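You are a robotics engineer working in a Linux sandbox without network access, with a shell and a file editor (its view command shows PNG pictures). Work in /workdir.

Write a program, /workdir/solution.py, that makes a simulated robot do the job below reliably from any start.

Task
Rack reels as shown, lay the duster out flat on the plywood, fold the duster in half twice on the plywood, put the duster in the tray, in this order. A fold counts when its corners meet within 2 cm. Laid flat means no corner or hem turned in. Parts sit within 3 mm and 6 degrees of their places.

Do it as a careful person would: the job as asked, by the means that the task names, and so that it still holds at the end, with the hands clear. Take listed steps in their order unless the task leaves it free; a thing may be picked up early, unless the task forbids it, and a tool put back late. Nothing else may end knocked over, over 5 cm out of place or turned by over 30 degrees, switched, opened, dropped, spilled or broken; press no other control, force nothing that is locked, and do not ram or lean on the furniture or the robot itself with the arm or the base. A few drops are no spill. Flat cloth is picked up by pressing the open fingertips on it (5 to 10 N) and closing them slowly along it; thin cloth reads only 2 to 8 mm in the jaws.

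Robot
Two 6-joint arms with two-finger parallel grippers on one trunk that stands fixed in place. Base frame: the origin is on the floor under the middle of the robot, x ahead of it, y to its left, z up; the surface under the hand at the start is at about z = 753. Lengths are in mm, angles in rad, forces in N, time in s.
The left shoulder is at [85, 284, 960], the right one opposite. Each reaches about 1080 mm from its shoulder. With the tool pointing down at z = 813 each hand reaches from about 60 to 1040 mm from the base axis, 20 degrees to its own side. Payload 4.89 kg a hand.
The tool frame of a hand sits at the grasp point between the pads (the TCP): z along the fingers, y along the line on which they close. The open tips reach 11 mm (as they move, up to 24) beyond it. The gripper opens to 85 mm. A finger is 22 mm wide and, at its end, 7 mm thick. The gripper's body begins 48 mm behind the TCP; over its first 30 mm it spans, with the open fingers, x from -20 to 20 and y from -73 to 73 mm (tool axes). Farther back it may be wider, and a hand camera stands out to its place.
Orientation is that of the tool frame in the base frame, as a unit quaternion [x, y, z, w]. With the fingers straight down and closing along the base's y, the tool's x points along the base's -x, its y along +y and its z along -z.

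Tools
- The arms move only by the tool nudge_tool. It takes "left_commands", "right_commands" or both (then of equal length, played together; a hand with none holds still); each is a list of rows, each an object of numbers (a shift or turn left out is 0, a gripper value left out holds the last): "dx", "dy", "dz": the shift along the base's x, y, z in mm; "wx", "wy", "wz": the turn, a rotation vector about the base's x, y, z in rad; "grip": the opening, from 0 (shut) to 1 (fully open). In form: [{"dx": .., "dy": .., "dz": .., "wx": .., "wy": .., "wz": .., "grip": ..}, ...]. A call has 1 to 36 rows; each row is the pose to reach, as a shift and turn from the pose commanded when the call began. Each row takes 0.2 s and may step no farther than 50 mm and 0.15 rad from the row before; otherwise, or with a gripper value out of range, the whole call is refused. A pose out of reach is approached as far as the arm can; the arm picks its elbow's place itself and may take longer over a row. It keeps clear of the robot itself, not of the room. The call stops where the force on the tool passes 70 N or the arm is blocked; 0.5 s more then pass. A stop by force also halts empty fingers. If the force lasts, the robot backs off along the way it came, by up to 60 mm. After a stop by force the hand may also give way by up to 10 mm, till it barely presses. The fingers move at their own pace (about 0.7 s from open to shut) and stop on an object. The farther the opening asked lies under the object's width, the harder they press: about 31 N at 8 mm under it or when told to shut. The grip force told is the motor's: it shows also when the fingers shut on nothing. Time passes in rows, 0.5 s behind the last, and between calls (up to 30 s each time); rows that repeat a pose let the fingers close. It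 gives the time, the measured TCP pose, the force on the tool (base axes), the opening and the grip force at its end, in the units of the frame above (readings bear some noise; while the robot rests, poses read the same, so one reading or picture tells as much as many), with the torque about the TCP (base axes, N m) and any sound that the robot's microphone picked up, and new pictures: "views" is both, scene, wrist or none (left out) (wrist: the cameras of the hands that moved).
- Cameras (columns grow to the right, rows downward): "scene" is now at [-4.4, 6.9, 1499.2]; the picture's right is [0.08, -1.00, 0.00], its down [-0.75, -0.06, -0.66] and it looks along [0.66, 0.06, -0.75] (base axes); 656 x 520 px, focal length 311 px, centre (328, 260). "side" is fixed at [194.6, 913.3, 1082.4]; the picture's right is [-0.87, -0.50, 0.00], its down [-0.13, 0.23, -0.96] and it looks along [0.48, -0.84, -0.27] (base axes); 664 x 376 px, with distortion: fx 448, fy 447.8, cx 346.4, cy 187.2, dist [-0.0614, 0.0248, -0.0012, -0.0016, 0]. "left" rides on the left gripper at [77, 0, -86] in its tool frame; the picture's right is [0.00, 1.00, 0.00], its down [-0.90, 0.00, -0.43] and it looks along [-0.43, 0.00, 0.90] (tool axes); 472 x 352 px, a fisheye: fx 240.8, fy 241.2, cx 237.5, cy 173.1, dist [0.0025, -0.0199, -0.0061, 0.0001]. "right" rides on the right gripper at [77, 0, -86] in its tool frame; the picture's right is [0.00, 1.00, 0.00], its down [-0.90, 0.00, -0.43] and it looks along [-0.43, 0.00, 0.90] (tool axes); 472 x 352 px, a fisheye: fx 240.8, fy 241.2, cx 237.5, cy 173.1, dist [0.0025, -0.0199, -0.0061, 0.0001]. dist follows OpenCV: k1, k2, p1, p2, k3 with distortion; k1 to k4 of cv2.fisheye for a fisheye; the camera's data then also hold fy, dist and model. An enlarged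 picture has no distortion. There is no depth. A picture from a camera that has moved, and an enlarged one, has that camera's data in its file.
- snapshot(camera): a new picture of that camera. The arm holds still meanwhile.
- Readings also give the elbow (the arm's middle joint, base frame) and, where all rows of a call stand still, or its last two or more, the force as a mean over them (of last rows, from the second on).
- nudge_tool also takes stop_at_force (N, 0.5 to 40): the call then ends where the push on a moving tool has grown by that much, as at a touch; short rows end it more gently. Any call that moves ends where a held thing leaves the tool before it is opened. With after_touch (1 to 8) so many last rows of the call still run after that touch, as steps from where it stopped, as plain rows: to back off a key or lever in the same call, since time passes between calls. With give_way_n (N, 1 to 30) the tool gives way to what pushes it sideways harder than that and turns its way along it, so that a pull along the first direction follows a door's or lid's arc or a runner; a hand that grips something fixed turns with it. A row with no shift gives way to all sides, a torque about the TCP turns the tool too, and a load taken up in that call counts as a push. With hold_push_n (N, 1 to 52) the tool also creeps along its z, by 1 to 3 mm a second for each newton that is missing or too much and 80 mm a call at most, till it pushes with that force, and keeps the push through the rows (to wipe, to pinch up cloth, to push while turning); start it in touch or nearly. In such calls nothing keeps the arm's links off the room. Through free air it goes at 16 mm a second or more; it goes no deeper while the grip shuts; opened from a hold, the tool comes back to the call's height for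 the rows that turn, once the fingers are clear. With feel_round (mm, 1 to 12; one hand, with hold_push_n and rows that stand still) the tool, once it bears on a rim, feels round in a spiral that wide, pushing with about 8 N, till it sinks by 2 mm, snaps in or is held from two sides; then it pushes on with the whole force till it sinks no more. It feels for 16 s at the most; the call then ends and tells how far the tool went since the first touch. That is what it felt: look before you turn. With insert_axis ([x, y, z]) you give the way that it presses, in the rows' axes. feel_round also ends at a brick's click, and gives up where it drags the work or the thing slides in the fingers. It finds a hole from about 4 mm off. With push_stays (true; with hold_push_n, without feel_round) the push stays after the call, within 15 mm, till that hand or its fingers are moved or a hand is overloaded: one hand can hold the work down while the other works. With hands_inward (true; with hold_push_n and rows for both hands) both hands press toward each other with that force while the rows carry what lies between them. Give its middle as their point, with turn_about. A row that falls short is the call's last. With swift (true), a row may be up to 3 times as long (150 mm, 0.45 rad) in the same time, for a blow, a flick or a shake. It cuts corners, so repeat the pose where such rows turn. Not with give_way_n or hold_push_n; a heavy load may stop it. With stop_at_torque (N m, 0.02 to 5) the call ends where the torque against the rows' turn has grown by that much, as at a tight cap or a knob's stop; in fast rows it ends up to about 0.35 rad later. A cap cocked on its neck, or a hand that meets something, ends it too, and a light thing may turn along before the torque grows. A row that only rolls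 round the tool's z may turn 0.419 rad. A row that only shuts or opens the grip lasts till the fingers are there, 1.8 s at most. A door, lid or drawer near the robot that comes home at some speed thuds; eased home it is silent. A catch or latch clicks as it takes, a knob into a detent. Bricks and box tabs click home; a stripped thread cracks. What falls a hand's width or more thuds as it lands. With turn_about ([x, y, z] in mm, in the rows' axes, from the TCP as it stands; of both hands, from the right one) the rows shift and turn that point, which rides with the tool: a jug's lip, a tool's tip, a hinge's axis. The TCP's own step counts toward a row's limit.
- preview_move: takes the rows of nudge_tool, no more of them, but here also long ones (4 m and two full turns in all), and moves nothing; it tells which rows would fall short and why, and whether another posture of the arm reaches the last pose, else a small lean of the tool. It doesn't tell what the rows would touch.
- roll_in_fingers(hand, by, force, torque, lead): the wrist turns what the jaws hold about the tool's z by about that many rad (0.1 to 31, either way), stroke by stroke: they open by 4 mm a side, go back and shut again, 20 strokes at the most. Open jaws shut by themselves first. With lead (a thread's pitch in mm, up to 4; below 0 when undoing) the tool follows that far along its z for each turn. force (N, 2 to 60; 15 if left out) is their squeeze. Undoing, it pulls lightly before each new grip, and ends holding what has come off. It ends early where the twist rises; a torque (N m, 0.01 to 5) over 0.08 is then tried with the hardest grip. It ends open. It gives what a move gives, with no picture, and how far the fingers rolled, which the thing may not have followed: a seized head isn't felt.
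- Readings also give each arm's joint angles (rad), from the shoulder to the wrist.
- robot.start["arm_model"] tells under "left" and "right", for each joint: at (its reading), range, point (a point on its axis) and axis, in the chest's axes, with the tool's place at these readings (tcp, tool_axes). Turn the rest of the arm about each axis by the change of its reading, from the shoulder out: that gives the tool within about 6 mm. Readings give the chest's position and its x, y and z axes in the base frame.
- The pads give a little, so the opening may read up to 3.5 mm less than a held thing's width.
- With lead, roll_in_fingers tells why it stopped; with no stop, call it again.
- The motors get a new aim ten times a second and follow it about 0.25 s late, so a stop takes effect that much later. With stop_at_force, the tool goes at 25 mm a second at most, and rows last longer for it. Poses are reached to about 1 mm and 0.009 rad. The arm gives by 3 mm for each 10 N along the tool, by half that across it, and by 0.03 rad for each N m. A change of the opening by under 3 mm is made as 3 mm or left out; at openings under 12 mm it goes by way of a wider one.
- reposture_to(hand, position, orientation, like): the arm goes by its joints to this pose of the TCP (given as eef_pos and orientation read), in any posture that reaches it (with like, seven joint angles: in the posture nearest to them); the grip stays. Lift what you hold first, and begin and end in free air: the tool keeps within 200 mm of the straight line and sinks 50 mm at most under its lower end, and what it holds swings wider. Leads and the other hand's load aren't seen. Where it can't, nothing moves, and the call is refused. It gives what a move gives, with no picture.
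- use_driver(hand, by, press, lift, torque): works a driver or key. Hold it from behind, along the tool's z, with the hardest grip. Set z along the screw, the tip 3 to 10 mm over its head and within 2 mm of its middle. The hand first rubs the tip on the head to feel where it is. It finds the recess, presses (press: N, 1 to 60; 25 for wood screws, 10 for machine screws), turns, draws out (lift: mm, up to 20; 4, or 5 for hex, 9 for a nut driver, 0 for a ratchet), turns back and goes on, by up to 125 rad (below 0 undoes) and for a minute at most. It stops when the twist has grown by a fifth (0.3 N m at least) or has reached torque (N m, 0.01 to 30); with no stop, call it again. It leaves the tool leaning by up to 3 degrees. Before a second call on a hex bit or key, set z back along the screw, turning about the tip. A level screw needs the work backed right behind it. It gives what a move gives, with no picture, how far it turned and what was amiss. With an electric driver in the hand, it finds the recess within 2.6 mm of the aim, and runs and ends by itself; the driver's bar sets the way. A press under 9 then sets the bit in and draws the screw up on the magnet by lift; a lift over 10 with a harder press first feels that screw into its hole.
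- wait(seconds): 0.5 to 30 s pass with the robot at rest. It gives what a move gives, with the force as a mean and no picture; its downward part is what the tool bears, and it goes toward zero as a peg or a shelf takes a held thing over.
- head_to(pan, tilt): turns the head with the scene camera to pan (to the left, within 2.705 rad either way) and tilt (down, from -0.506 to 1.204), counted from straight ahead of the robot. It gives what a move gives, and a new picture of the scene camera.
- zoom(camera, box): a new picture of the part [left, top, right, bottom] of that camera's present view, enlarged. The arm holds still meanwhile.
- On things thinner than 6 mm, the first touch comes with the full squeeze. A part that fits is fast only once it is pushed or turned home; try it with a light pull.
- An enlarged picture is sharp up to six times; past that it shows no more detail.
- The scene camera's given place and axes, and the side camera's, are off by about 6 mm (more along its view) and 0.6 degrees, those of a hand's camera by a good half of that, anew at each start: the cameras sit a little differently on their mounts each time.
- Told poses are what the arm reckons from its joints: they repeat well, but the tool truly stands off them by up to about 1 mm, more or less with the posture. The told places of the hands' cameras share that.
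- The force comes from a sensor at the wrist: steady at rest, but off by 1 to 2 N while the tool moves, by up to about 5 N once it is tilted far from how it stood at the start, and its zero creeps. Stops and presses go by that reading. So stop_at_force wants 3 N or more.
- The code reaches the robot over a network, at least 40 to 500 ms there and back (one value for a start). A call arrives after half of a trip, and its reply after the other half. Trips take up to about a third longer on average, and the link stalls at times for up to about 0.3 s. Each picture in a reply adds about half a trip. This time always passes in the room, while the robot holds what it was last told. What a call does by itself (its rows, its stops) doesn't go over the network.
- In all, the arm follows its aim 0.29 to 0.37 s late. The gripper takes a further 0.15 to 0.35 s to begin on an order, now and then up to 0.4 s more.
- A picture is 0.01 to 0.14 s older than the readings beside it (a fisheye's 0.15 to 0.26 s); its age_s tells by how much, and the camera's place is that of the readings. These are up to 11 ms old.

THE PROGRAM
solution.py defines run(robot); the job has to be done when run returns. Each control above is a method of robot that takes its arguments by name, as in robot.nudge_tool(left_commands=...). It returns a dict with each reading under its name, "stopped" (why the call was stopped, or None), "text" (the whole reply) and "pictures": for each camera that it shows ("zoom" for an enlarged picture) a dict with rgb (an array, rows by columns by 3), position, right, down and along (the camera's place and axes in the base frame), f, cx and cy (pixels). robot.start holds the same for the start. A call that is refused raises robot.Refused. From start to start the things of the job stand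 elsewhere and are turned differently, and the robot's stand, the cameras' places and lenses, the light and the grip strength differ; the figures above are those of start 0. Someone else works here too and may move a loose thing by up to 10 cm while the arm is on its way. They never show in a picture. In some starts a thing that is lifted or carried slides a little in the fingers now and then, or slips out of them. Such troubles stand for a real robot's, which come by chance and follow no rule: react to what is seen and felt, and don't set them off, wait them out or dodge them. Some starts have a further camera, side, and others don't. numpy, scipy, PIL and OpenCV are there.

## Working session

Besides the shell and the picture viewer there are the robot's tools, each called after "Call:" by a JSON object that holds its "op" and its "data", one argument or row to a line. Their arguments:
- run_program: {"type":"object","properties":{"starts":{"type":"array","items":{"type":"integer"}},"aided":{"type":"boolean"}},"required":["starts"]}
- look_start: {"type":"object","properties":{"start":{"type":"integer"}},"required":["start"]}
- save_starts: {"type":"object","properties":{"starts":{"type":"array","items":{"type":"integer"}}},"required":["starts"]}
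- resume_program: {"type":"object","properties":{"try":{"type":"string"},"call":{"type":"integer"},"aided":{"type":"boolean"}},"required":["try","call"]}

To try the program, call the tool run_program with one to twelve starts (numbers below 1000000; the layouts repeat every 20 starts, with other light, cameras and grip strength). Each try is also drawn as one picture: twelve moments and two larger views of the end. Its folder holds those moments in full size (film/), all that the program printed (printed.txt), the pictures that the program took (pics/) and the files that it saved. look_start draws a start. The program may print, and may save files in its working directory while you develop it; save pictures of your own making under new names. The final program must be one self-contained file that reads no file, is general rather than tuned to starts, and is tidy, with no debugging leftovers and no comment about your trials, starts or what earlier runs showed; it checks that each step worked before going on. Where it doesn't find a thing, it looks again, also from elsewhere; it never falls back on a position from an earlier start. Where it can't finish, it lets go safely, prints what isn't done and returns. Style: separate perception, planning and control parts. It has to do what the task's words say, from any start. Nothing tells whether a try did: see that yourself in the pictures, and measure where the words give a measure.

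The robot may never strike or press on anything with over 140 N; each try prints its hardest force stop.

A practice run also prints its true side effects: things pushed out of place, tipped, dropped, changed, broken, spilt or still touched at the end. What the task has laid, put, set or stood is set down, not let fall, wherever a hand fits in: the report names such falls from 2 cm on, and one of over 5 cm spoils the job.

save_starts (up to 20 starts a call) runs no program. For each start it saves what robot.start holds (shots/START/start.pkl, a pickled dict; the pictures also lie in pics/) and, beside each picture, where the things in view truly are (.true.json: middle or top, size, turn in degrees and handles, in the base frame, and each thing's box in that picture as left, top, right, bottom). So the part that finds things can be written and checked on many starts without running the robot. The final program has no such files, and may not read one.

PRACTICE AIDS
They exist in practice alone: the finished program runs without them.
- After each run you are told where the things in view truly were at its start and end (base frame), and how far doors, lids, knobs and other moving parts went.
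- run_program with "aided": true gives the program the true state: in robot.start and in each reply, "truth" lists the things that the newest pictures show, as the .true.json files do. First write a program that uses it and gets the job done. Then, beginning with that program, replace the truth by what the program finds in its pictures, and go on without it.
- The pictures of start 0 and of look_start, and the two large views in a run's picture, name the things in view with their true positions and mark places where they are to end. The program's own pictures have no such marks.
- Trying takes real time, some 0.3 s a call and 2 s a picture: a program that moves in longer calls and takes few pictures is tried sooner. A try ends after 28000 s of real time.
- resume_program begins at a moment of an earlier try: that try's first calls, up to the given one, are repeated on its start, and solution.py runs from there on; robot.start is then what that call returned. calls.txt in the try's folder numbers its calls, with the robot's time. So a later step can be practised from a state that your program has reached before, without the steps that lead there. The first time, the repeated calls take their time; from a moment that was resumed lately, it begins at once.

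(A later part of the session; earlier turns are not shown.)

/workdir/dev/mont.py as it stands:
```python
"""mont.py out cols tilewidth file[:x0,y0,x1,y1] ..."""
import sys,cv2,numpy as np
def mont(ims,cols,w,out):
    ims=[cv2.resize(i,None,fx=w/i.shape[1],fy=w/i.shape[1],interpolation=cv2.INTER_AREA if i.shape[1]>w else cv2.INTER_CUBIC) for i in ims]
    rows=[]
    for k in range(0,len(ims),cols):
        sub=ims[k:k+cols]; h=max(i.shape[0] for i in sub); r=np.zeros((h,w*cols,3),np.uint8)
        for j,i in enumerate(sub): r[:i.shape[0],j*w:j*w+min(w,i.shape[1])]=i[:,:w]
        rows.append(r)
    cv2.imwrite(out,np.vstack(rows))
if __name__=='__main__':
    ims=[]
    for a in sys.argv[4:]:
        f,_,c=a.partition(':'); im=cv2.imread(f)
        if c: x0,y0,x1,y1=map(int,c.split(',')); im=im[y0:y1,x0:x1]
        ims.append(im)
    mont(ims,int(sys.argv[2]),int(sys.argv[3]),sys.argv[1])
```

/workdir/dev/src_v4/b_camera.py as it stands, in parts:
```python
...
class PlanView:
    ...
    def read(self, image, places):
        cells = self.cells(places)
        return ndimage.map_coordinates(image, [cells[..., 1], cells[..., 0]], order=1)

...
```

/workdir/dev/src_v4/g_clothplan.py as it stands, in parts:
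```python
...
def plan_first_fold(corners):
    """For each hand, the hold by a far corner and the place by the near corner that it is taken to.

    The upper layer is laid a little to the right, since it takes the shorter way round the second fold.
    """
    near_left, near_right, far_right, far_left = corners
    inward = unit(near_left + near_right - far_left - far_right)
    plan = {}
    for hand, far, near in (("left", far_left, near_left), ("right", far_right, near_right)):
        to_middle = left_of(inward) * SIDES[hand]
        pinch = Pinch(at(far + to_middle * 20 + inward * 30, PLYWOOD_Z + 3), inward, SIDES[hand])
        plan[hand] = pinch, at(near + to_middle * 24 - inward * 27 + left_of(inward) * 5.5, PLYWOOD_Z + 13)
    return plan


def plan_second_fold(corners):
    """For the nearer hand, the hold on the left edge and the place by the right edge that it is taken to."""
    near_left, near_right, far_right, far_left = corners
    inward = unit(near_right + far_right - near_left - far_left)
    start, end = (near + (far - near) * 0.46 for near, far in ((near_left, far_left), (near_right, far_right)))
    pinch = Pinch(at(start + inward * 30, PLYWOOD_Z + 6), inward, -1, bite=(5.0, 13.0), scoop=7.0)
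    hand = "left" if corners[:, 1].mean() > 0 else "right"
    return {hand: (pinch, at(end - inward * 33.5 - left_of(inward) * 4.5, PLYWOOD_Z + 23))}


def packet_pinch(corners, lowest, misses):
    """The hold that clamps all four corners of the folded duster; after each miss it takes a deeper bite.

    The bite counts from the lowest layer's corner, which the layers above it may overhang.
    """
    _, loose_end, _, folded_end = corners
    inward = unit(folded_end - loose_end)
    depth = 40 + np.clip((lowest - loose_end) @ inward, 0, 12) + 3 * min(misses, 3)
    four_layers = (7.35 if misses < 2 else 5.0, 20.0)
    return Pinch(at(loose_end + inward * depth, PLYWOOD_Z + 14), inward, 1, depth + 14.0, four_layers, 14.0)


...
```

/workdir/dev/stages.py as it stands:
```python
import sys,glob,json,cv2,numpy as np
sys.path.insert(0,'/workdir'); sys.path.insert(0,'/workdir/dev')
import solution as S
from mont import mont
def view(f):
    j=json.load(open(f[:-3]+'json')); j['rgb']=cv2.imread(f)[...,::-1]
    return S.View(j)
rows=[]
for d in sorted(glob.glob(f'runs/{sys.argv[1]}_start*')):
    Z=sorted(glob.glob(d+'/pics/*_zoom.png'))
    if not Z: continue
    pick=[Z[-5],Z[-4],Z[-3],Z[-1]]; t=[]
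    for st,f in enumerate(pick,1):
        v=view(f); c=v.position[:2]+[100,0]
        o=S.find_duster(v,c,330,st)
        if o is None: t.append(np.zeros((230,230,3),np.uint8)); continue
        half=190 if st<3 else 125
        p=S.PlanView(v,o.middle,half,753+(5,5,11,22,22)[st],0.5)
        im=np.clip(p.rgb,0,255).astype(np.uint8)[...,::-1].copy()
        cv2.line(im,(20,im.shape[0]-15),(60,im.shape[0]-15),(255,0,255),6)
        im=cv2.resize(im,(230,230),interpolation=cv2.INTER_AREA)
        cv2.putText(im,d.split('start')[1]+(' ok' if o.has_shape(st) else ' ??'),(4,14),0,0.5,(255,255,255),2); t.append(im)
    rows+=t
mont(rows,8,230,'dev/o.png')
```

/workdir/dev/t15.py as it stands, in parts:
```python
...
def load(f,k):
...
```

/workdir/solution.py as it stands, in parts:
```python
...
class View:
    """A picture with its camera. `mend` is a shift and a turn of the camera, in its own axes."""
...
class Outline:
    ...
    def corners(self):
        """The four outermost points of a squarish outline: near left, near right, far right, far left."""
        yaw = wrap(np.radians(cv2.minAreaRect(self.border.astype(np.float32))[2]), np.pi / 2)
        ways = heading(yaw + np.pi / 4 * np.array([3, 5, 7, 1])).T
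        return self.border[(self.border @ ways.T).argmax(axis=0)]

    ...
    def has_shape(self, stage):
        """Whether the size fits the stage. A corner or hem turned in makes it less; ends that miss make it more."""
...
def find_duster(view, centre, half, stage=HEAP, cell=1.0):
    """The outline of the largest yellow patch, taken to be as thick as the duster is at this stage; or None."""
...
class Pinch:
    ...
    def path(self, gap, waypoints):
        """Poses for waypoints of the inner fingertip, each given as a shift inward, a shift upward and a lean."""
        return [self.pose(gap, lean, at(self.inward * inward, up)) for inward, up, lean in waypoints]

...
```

```bash
cd /workdir; python3 dev/stages.py 063; cat dev/layers.py; cat dev/x_cloth.py; cat dev/x_obs.py; ls runs/063_start6000
```

```text
import glob,re,ast,sys,numpy as np
np.set_printoptions(precision=1,suppress=True,linewidth=200)
B=[];A=[]
for d in sorted(sum((glob.glob(f'runs/{a}_start*') for a in sys.argv[1:]),[])):
    try: L=open(d+'/log.txt').read().split('\n')
    except: continue
    for i in [i for i,l in enumerate(L) if '] tray (' in l]:
        pre=[l for l in L[:i] if 'TRUE' in l][-1]; post=[l for l in L[i:] if 'TRUE' in l][:1]; cl=[l for l in L[i:] if 'closed' in l][:1]
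        if not post: continue
        C=np.array(ast.literal_eval(pre.split(' ',3)[3])[0]); D=np.array(ast.literal_eval(post[0].split(' ',3)[3])[0]); o=np.argsort(C[:,2])
        m=lambda C:max(np.hypot(*(a-b)[:2]) for a in C for b in C)
        if m(D)>30: print(d,'LOST',m(C),cl); continue
        c,e=(C[o]-C[o[0]])[1:],(D[o]-D[o[0]])[1:]; B.append(c); A.append(e)
        print(d[5:],c[:,:2].tolist(),'%.0f'%m(C),cl[0].split(':')[1][:-1],e.tolist(),'%.0f'%m(D))
print('before',np.mean(B,0).round(1).tolist(),'\nafter',np.mean(A,0).round(1).tolist(),'\nsd',np.std(A,0).round(1).tolist())
def _dev(robot):
    arms = Arms(robot)
    arms.travel(left=arms.pose("left"))
    r = Racking(arms); r.survey(); r.calibrate_camera()
    Folding(arms, r.rack).run()
_shots = []
def shot(arms, cam, tag, box=None, flip=False):
    r = arms.robot.zoom(camera=cam, box=box or [80, 0, 395, 235]); im = r["pictures"]["zoom"]["rgb"]
    if flip: im = im[::-1, ::-1]
    k = min(380 / im.shape[1], 300 / im.shape[0]); im = cv2.resize(np.ascontiguousarray(im), None, fx=k, fy=k, interpolation=cv2.INTER_AREA)
    t = np.zeros((300, 380, 3), np.uint8); t[:im.shape[0], :im.shape[1]] = im
    cv2.putText(t, f"{len(_shots)} {tag}", (5, 20), 0, 0.6, (255, 0, 255), 2); _shots.append(t)
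    L = _shots + [t * 0] * (-len(_shots) % 5)
    cv2.imwrite("sheet.png", np.vstack([np.hstack(L[i:i + 5]) for i in range(0, len(L), 5)])[..., ::-1])
    if "duster" in _T:
        C = np.array(_T["duster"]["own_corners"]); D = C - C[1]
        log(tag, C[1], D[[0, 3, 2]].astype(int).tolist(), "max %.0f" % max(distance(a, b) for a in C for b in C), "top", _T["duster"]["top_z"], "gap", arms.gap("right"))
def observer(arms, x, y=190):
    arms.move(left=[Pose(np.array([x, y, 870.0]), Rotation.from_rotvec([-0.9, 0, 0]) * facing_down(-np.pi / 2), OPEN)])
def take(arms, hand, pinch, push):
    opened = pinch.closed_to(pinch.span)
    arms.rise(hand, 860)
    arms.move(step=40, **{hand: [opened.raised_to(880), opened.shifted(UP * 14)]})
    arms.play({hand: [arms.pose(hand)] * 7}, hold_push_n=push)
    off = UP * (arms.pose(hand).position - opened.position)
    arms.play({hand: [p.shifted(off) for p in pinch.closing()]}, hold_push_n=push)
    log("closed", off, arms.gap(hand))
    return off
calls.txt
film
film.png
pics
printed.txt
solution.py
```

View /workdir/dev/o.png

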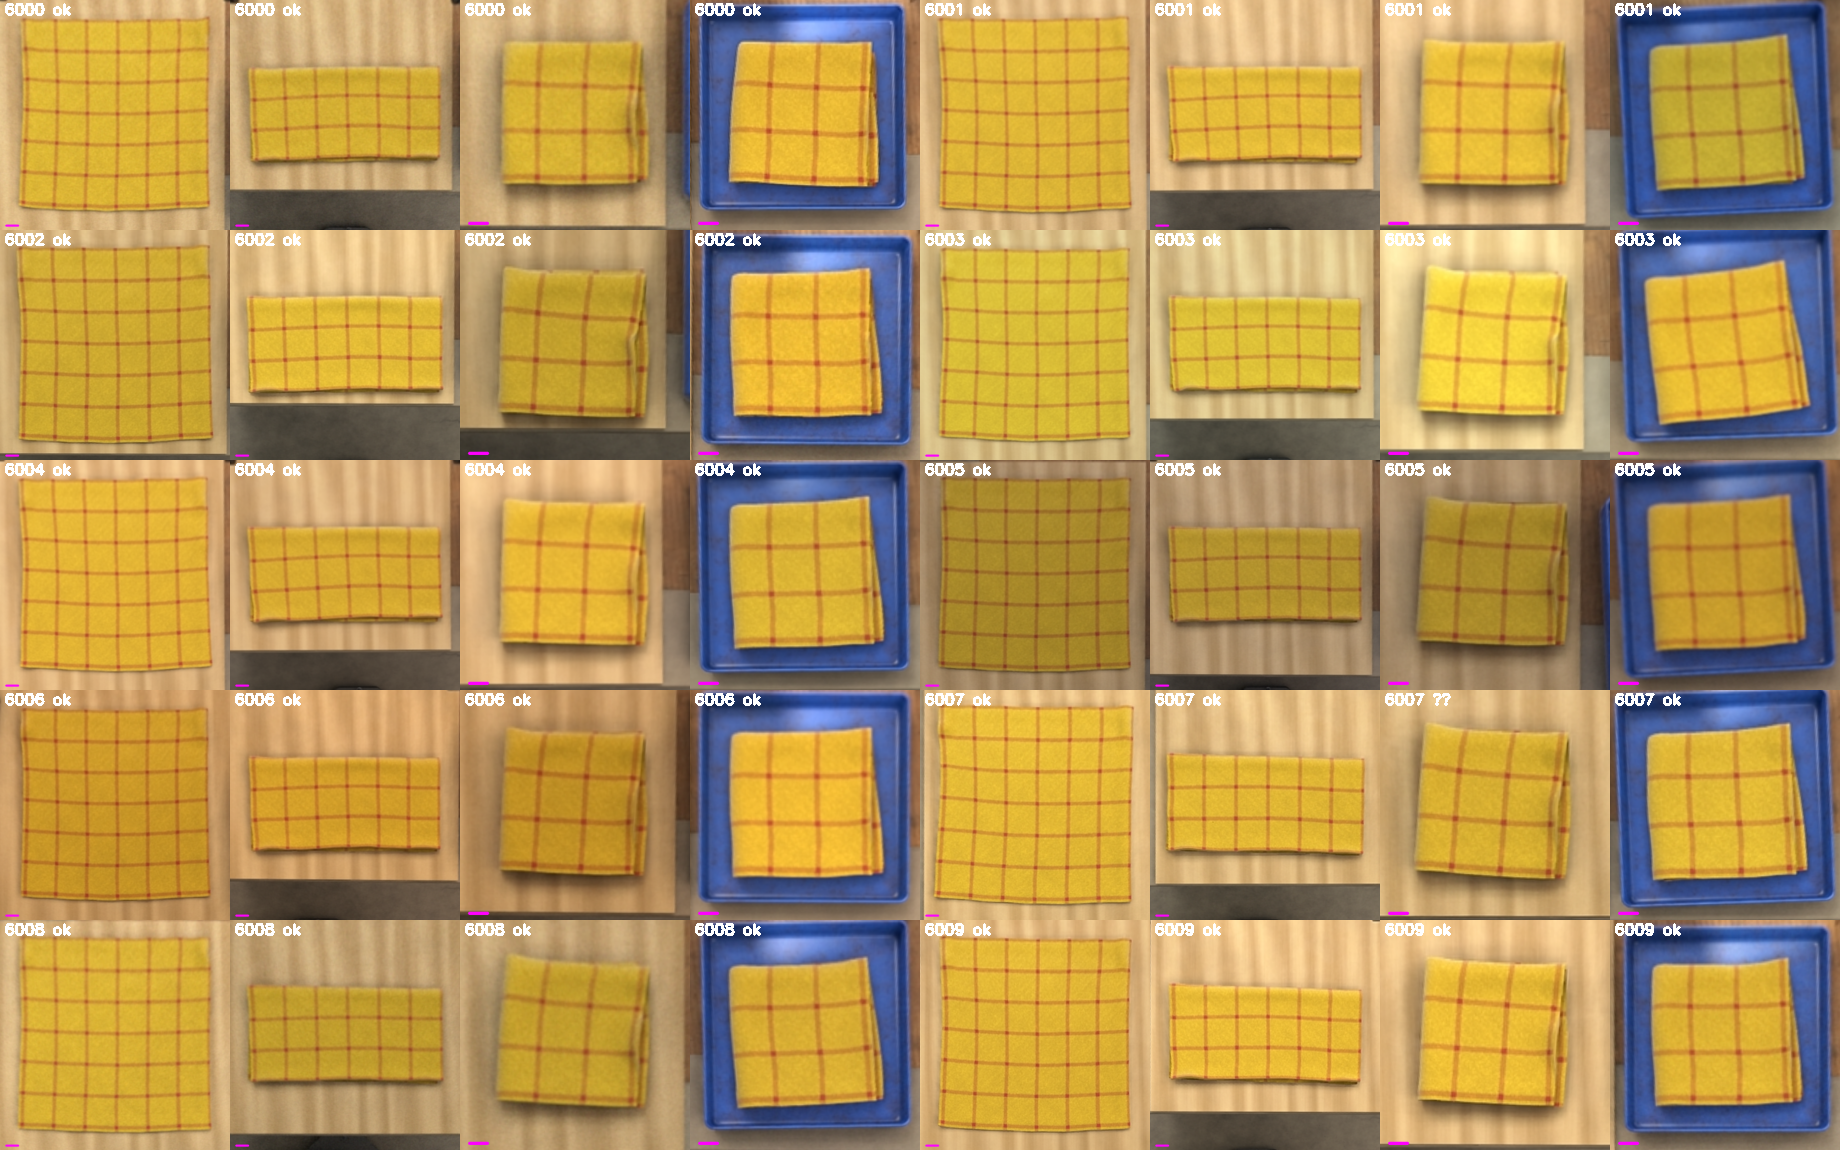

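```bash
cd /workdir && python3 dev/layers.py 062; echo; python3 dev/layers.py 045 | tail -3;  python3 dev/layers.py 044 | tail -3; cat dev/hooks.py; cat runs/062_start78/log.txt
```

```text
062_start5019 [[0, -3], [-5, -6], [-3, 7]] 13  8.0 [[2, -10, 5], [3, -10, 11], [0, 2, 18]] 12
062_start70 [[5, -4], [-2, -4], [-3, 7]] 14  8.3 [[6, -10, 5], [5, -9, 15], [0, 3, 18]] 14
062_start71 [[4, -4], [-7, -6], [-5, 6]] 13  7.9 [[6, -10, 4], [1, -9, 8], [-2, 3, 16]] 15
062_start72 [[3, -5], [-4, -8], [-4, 2]] 10  8.2 [[4, -10, 3], [2, -12, 14], [-1, -1, 18]] 12
062_start73 [[6, -7], [-4, -8], [-1, 2]] 11  8.0 [[7, -8, 3], [3, -8, 8], [0, 1, 16]] 11
062_start74 [[3, -5], [-5, -5], [-3, 6]] 13  9.1 [[4, -13, 4], [3, -11, 11], [-1, 1, 18]] 15
062_start75 [[6, -6], [-3, -6], [-1, 4]] 12  8.7 [[8, -11, 4], [2, -9, 7], [-1, 1, 16]] 15
062_start76 [[5, -7], [-5, -9], [-2, 1]] 11  8.5 [[8, -11, 3], [4, -10, 8], [1, 0, 16]] 14
062_start77 [[4, -2], [-5, -2], [-3, 9]] 13  8.7 [[4, -12, 4], [-2, -10, 15], [-3, 2, 20]] 16
062_start78 [[5, -7], [-3, -16], [-2, -6]] 16  8.0 [[7, -12, 4], [8, -19, 9], [5, -8, 17]] 21
062_start79 [[0, -2], [-1, -5], [0, 9]] 14  8.8 [[-1, -9, 4], [4, -11, 10], [3, 3, 18]] 14
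before [[3.7, -4.7, 5.3], [-4.0, -6.8, 11.0], [-2.5, 4.3, 16.2]] 
after [[5.0, -10.5, 3.9], [3.0, -10.7, 10.5], [0.1, 0.6, 17.4]] 
sd [[2.6, 1.4, 0.7], [2.4, 2.8, 2.8], [2.2, 3.0, 1.2]]

before [[3.4, -4.2, 5.2], [-3.9, -4.2, 10.4], [-2.7, 6.8, 16.1]] 
after [[3.9, -10.3, 5.3], [1.9, -8.3, 12.2], [0.1, 3.9, 18.6]] 
sd [[2.1, 2.6, 1.1], [3.8, 2.3, 2.4], [3.9, 3.2, 1.1]]
before [[3.3, -4.4, 5.0], [0.3, -8.5, 12.7], [1.3, 2.5, 17.7]] 
after [[3.5, -10.3, 5.9], [7.2, -13.0, 13.8], [5.1, -1.2, 19.1]] 
sd [[2.3, 2.5, 1.1], [3.4, 2.7, 1.7], [3.9, 4.2, 1.2]]


# ---------------- dev hooks ----------------
np.set_printoptions(precision=1, suppress=True, linewidth=220)
_T = {}
_now = [0.0]
def log(*a):
    with open("log.txt", "a") as f: print("[%.1f]" % _now[0], *a, file=f)
def terr(name, p):
    return (np.asarray(p[:2]) - _T[name]["centre"][:2]) if name in _T else None
def perr(colour, p, rack):
    if "reel rack" not in _T: return None
    t = _T["reel rack"]; ax = np.radians(t["yaw"]); ax = rack.axis + wrap(ax - rack.axis, np.pi)
    return p - (np.array(t["centre"][:2]) + heading(ax) * 76 * (1 - colour))
def tcloth():
    t = _T.get("duster")
    return t and (np.array(t["own_corners"]).astype(int).tolist(), t["top_z"], t["lies_open"])
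class _Spy:
    def __init__(s, robot):
        s._r = robot; s.start = robot.start; s.Refused = robot.Refused; s.n = 0; s.note(robot.start)
    def note(s, r):
        for t in r.get("truth") or []: _T[t["name"] + ("_top" if "top" in t else "")] = t
        _now[0] = r.get("time", _now[0])
    def __getattr__(s, k):
        f = getattr(s._r, k)
        def g(**kw):
            r = f(**kw); s.note(r); s.n += 1
            if k == "nudge_tool":
                with open("moves.txt", "a") as o:
                    print(s.n, "[%.1f]" % r["time"], {a: (len(b) if isinstance(b, list) else b) for a, b in kw.items() if a != "views"},
                          *[f"| {h[0]} {np.array(r[h+'_eef_pos'])} F{np.array(r[h+'_force'])} gap {r[h+'_finger_gap']} gf {r[h+'_grip_force']}" for h in ("left", "right") if h + "_commands" in kw],
                          r["text"].split("time:")[0].strip()[:300].replace("\n", " "), *[l for l in r["text"].split("\n") if "out of reach" in l], file=o)
            if k == "zoom":
                import json
                with open("truths.jsonl", "a") as o: print(json.dumps(dict(n=s.n, truth=r.get("truth"))), file=o)
            return r
        return g
_run = run
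def run(robot):
    import traceback
    try: _dev(_Spy(robot))
    except Exception:
        log(traceback.format_exc()); print(traceback.format_exc()[-600:])
_dev = _run
[3.7] survey [661.9 280.1] Rack(middle=array([785.1, 310.1]), axis=1.4666384318784413, levels=[0, 0, 0]) [(0, 0), (0, 1), (0, 2), (1, 0), (1, 1), (1, 2), (2, 0), (2, 1), (2, 2)]
[20.6] mend [-4.   0.7 -3.2] [2.4 3.1 0.9] 36 Rack(middle=array([784.8, 309.5]), axis=1.467837202947749, levels=[0, 0, 0])
[32.6] things [669.1 -37.4] [605.1 -63.4] err [ 0.1 -3.4]
[32.6] TRUE 0 ([[628, 6, 756], [593, -92, 756], [674, -173, 756], [709, 91, 757]], 805.0, 0.37)
[32.6] look 1 area 0.369 sides [218.3 145.1 163.4 160.9] diag [220.4 262.8] [[564, 16], [674, -173], [770, -64], [708, 87]] False
[35.0] corners [(array([707.8,  89.5]), 0.41), (array([ 674.4, -176.1]), 0.48), (array([ 602.1, -123.7]), 2.58), (array([629.5,  59.8]), 2.85), (array([564.7,  25.8]), 3.02), (array([556.7, -40.3]), 3.11)] [(True, 0.9, 1)]
[42.2] pressed {'left': array([ 0. , -0. , -0.5]), 'right': array([ 0. ,  0. , -0.4])}
[45.6] closed {'left': 4.0, 'right': 5.2}
[51.7] hanging 4.0 5.2 [-0.6, -2.2, -0.8] [0.5, 1.4, -0.3] [  0. 266.   0.]
[63.6] TRUE 0 ([[483, 126, 762], [476, -191, 758], [790, -195, 756], [796, 120, 757]], 763.0, 0.99)
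[63.6] look 1 area 1.028 sides [316.6 312.6 308.1 310.8] diag [440.9 441.7] [[482, 123], [478, -193], [790, -192], [793, 116]] True
[71.2] pressed {'left': array([ 0. ,  0. , -0.3]), 'right': array([ 0. , -0. ,  0.1])}
[74.0] closed {'left': 4.0, 'right': 5.6}
[84.4] TRUE 1 ([[478, 126, 760], [468, -189, 758], [474, -196, 768], [474, 117, 768]], 771.0, 0.51)
[84.4] look 2 area 0.511 sides [316.8 145.6 316.8 152. ] diag [348. 352.] [[476, 119], [476, -197], [622, -197], [628, 120]] True
[92.4] pressed {'right': array([ 0. , -0. ,  2.2])}
[94.9] closed {'right': 6.8}
[105.5] TRUE 2 ([[466, -190, 771], [468, -184, 756], [473, -191, 761], [465, -200, 765]], 785.0, 0.27)
[105.5] look 3 area 0.256 sides [156.9 150.3 149.8 155.5] diag [217. 216.] [[470, -43], [466, -200], [616, -203], [625, -54]] True
[112.8] tray (array([ 527.4, -406.6]), np.float64(0.0)) [-0.6 -4.6]
[121.1] pressed {'right': array([0., 0., 1.])}
[125.6] closed {'right': 8.0}
[131.2] tray again [-7.5  2.2] ([[589, -339, 1032], [583, -338, 1000], [590, -345, 1011], [591, -346, 1016]], 1032.0, 0.11)
[140.7] TRUE 3 ([[443, -484, 775], [438, -476, 758], [445, -488, 762], [446, -495, 767]], 781.0, 0.26)
[140.7] look 4 area 0.269 sides [164.6 155.2 151.1 153.5] diag [221.1 220.3] [[438, -334], [447, -498], [601, -483], [592, -333]] True
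```

```bash
cd /workdir && cat > dev/t30.py <<'E'
import sys,glob,json,cv2,numpy as np
sys.path.insert(0,'/workdir')
import solution as S
np.set_printoptions(precision=0,suppress=True,linewidth=200)
def view(f):
    j=json.load(open(f[:-3]+'json')); j['rgb']=cv2.imread(f)[...,::-1]
    return S.View(j)
for d in sorted(sum((glob.glob(f'runs/{a}_start*') for a in sys.argv[1:]),[])):
    Z=sorted(glob.glob(d+'/pics/*_zoom.png'))
    if len(Z)<6: continue
    out=d[5:]
    for st,f in ((3,Z[-3]),(4,Z[-1])):
        v=view(f); o=S.find_duster(v,v.position[:2]+[100,0],330,st)
        if o is None: continue
        c=o.corners()
        out+=f" | {np.linalg.norm(c-np.roll(c,-1,0),axis=1)} {np.linalg.norm(c[:2]-c[2:],axis=1)} {o.area/312**2:.3f} {o.has_shape(st)}"
    print(out)
E
python3 dev/t30.py 063 052 051
```

```text
051_start227 | [154. 147. 147. 156.] [213. 214.] 0.250 True | [162. 153. 146. 152.] [218. 216.] 0.260 True
051_start302 | [159. 150. 151. 157.] [217. 219.] 0.261 True | [166. 159. 152. 156.] [224. 224.] 0.276 True
051_start305 | [156. 147. 148. 153.] [214. 213.] 0.252 True | [161. 155. 148. 152.] [217. 219.] 0.258 True
051_start308 | [157. 150. 148. 153.] [213. 216.] 0.253 True | [164. 158. 149. 152.] [221. 220.] 0.267 True
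051_start310 | [155. 146. 147. 152.] [211. 213.] 0.249 True | [161. 157. 149. 155.] [220. 220.] 0.266 True
051_start311 | [156. 152. 149. 155.] [217. 216.] 0.257 True | [163. 158. 149. 154.] [222. 219.] 0.268 True
051_start313 | [153. 147. 146. 150.] [210. 211.] 0.244 True | [160. 156. 148. 153.] [218. 218.] 0.263 True
051_start316 | [153. 147. 146. 154.] [211. 213.] 0.247 True | [158. 154. 147. 150.] [214. 216.] 0.254 True
052_start5000 | [156. 148. 145. 149.] [211. 211.] 0.248 True | [160. 155. 145. 152.] [216. 216.] 0.259 True
052_start5001 | [154. 149. 147. 152.] [211. 215.] 0.251 True | [157. 155. 146. 150.] [215. 215.] 0.254 True
052_start5003 | [152. 150. 147. 152.] [212. 213.] 0.246 True | [162. 157. 147. 150.] [216. 218.] 0.259 True
052_start5004 | [155. 149. 149. 153.] [213. 215.] 0.250 True | [158. 154. 147. 149.] [215. 215.] 0.254 True
052_start5006 | [157. 150. 147. 153.] [214. 215.] 0.254 True | [161. 156. 149. 151.] [219. 217.] 0.264 True
052_start5009 | [152. 150. 147. 155.] [212. 216.] 0.250 True | [159. 156. 147. 151.] [215. 218.] 0.258 True
052_start5012 | [153. 146. 146. 154.] [210. 213.] 0.247 True | [159. 156. 146. 148.] [215. 216.] 0.253 True
052_start5014 | [156. 149. 151. 156.] [216. 217.] 0.257 True | [163. 157. 149. 153.] [220. 220.] 0.268 True
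052_start5015 | [158. 150. 149. 152.] [214. 216.] 0.254 True | [161. 149. 143. 151.] [214. 213.] 0.257 True
052_start5017 | [153. 151. 152. 159.] [218. 216.] 0.263 False | [159. 156. 148. 153.] [217. 218.] 0.262 True
052_start5018 | [209. 141. 155. 155.] [211. 252.] 0.338 False | [ 68. 205. 140. 143.] [202. 191.] 0.190 False
052_start5019 | [207. 147. 237. 104.] [265. 243.] 0.342 False | [202. 147. 151. 199.] [264. 225.] 0.328 False
063_start6000 | [154. 145. 144. 148.] [210. 208.] 0.246 True | [157. 154. 142. 149.] [214. 212.] 0.253 True
063_start6001 | [153. 151. 148. 153.] [214. 214.] 0.251 True | [158. 155. 146. 152.] [217. 215.] 0.259 True
063_start6002 | [153. 155. 146. 156.] [214. 217.] 0.256 True | [158. 156. 147. 151.] [215. 218.] 0.258 True
063_start6003 | [153. 147. 146. 153.] [211. 212.] 0.248 True | [162. 157. 151. 156.] [220. 222.] 0.267 True
063_start6004 | [150. 149. 148. 152.] [211. 213.] 0.247 True | [159. 156. 148. 153.] [218. 218.] 0.261 True
063_start6005 | [156. 149. 146. 153.] [214. 213.] 0.252 True | [160. 156. 152. 154.] [220. 219.] 0.268 True
063_start6006 | [151. 148. 145. 153.] [209. 212.] 0.244 True | [160. 156. 149. 153.] [218. 219.] 0.263 True
063_start6007 | [158. 153. 150. 158.] [217. 220.] 0.263 False | [166. 158. 153. 153.] [223. 223.] 0.274 True
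063_start6008 | [156. 147. 151. 155.] [213. 217.] 0.256 True | [156. 152. 148. 151.] [213. 216.] 0.252 True
063_start6009 | [152. 149. 146. 153.] [212. 213.] 0.246 True | [156. 153. 144. 150.] [212. 214.] 0.250 True
```

```bash
cd /workdir && cat > dev/t31.py <<'E'
import glob,ast,sys,itertools,numpy as np
np.set_printoptions(precision=1,suppress=True,linewidth=200)
def load(run):
    B=[];A=[]
    for d in sorted(glob.glob(f'runs/{run}_start*')):
        L=open(d+'/log.txt').read().split('\n')
        for i in [i for i,l in enumerate(L) if '] tray (' in l]:
            pre=[l for l in L[:i] if 'TRUE' in l][-1]; post=[l for l in L[i:] if 'TRUE' in l][:1]
            if not post: continue
            C=np.array(ast.literal_eval(pre.split(' ',3)[3])[0]); D=np.array(ast.literal_eval(post[0].split(' ',3)[3])[0]); o=np.argsort(C[:,2])
            B.append((C[o]-C[o[0]])[:,:2]); A.append((D[o]-D[o[0]])[:,:2])
    return np.array(B,float),np.array(A,float)
B,A=load('062')
A63=np.array([[(0,0)]+r for r in [[(-1,-10),(4,-12),(-1,1)],[(6,-12),(6,-11),(3,-1)],[(5,-10),(-2,-7),(-5,5)],[(9,-6),(3,-10),(0,0)],[(8,-12),(1,-9),(-2,3)],[(5,-8),(3,-9),(-2,1)],[(6,-10),(0,-7),(-4,6)],[(3,-12),(0,-12),(-5,1)],[(8,-9),(-1,-8),(-4,0)],[(3,-12),(-2,-8),(-4,2)]]],float)
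A=np.concatenate([A,A63])
rng=np.random.default_rng(0)
def samp(X,n=4000):
    F=X.reshape(len(X),-1); return rng.multivariate_normal(F.mean(0),np.cov(F.T)*1.1+1e-6*np.eye(8),n).reshape(n,4,2)
SB,SA=samp(B),samp(A)
def spread(X,p):
    a,b,c,d=p; Y=X+np.array([[0,0],[a,b],[a+c,-b+d],[c,d]])
    return np.linalg.norm(Y[:,:,None]-Y[:,None],axis=-1).max((1,2))
def rep(p):
    b,a=spread(SB,p),spread(SA,p)
    return f"{p} before mean {b.mean():.1f} q99 {np.quantile(b,.99):.1f} >20 {np.mean(b>20):.3f} | after mean {a.mean():.1f} q99 {np.quantile(a,.99):.1f} >20 {np.mean(a>20):.3f}"
print(rep((0,0,0,0)))
res=sorted((np.quantile(np.concatenate([spread(SB,p),spread(SA,p)]),.985),p) for p in itertools.product((-5,-4,-3,-2,-1),(-1,0,1,2),(0,1,2,3),(-1,0,1)))
for q,p in res[:8]: print(rep(p))
E
python3 dev/t31.py
```

```text
(0, 0, 0, 0) before mean 12.9 q99 18.1 >20 0.001 | after mean 15.0 q99 22.0 >20 0.040
(-5, 0, 2, -1) before mean 13.6 q99 18.1 >20 0.002 | after mean 13.5 q99 19.2 >20 0.004
(-5, 0, 3, -1) before mean 13.5 q99 17.9 >20 0.001 | after mean 13.5 q99 19.3 >20 0.005
(-5, 1, 2, 0) before mean 14.2 q99 18.4 >20 0.002 | after mean 13.7 q99 19.2 >20 0.004
(-5, 1, 3, 0) before mean 14.2 q99 18.0 >20 0.001 | after mean 13.7 q99 19.3 >20 0.005
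(-4, 0, 3, -1) before mean 13.0 q99 17.6 >20 0.001 | after mean 13.6 q99 19.5 >20 0.006
(-5, 0, 1, -1) before mean 13.8 q99 18.4 >20 0.003 | after mean 13.5 q99 19.1 >20 0.004
(-4, 0, 2, -1) before mean 13.2 q99 17.9 >20 0.001 | after mean 13.5 q99 19.3 >20 0.005
(-4, 1, 3, 0) before mean 13.7 q99 17.7 >20 0.001 | after mean 13.8 q99 19.5 >20 0.006
```

```bash
cd /workdir && sed -i 's/near + to_middle \* 24 - inward \* 27 + left_of/near + to_middle * 24 - inward * 23 + left_of/; s/end - inward \* 33.5 - left_of(inward) \* 4.5/end - inward * 33 - left_of(inward) * 2/; s/depth = 40 + np.clip/depth = 42 + np.clip/' src/g_clothplan.py && diff src/g_clothplan.py dev/src_v4/g_clothplan.py; dev/build.sh x_cloth.py
```

```text
156c156
<         plan[hand] = pinch, at(near + to_middle * 24 - inward * 23 + left_of(inward) * 5.5, PLYWOOD_Z + 13)
---
>         plan[hand] = pinch, at(near + to_middle * 24 - inward * 27 + left_of(inward) * 5.5, PLYWOOD_Z + 13)
167c167
<     return {hand: (pinch, at(end - inward * 33 - left_of(inward) * 2, PLYWOOD_Z + 23))}
---
>     return {hand: (pinch, at(end - inward * 33.5 - left_of(inward) * 4.5, PLYWOOD_Z + 23))}
177c177
<     depth = 42 + np.clip((lowest - loose_end) @ inward, 0, 12) + 3 * min(misses, 3)
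---
>     depth = 40 + np.clip((lowest - loose_end) @ inward, 0, 12) + 3 * min(misses, 3)
1662 solution.py
```

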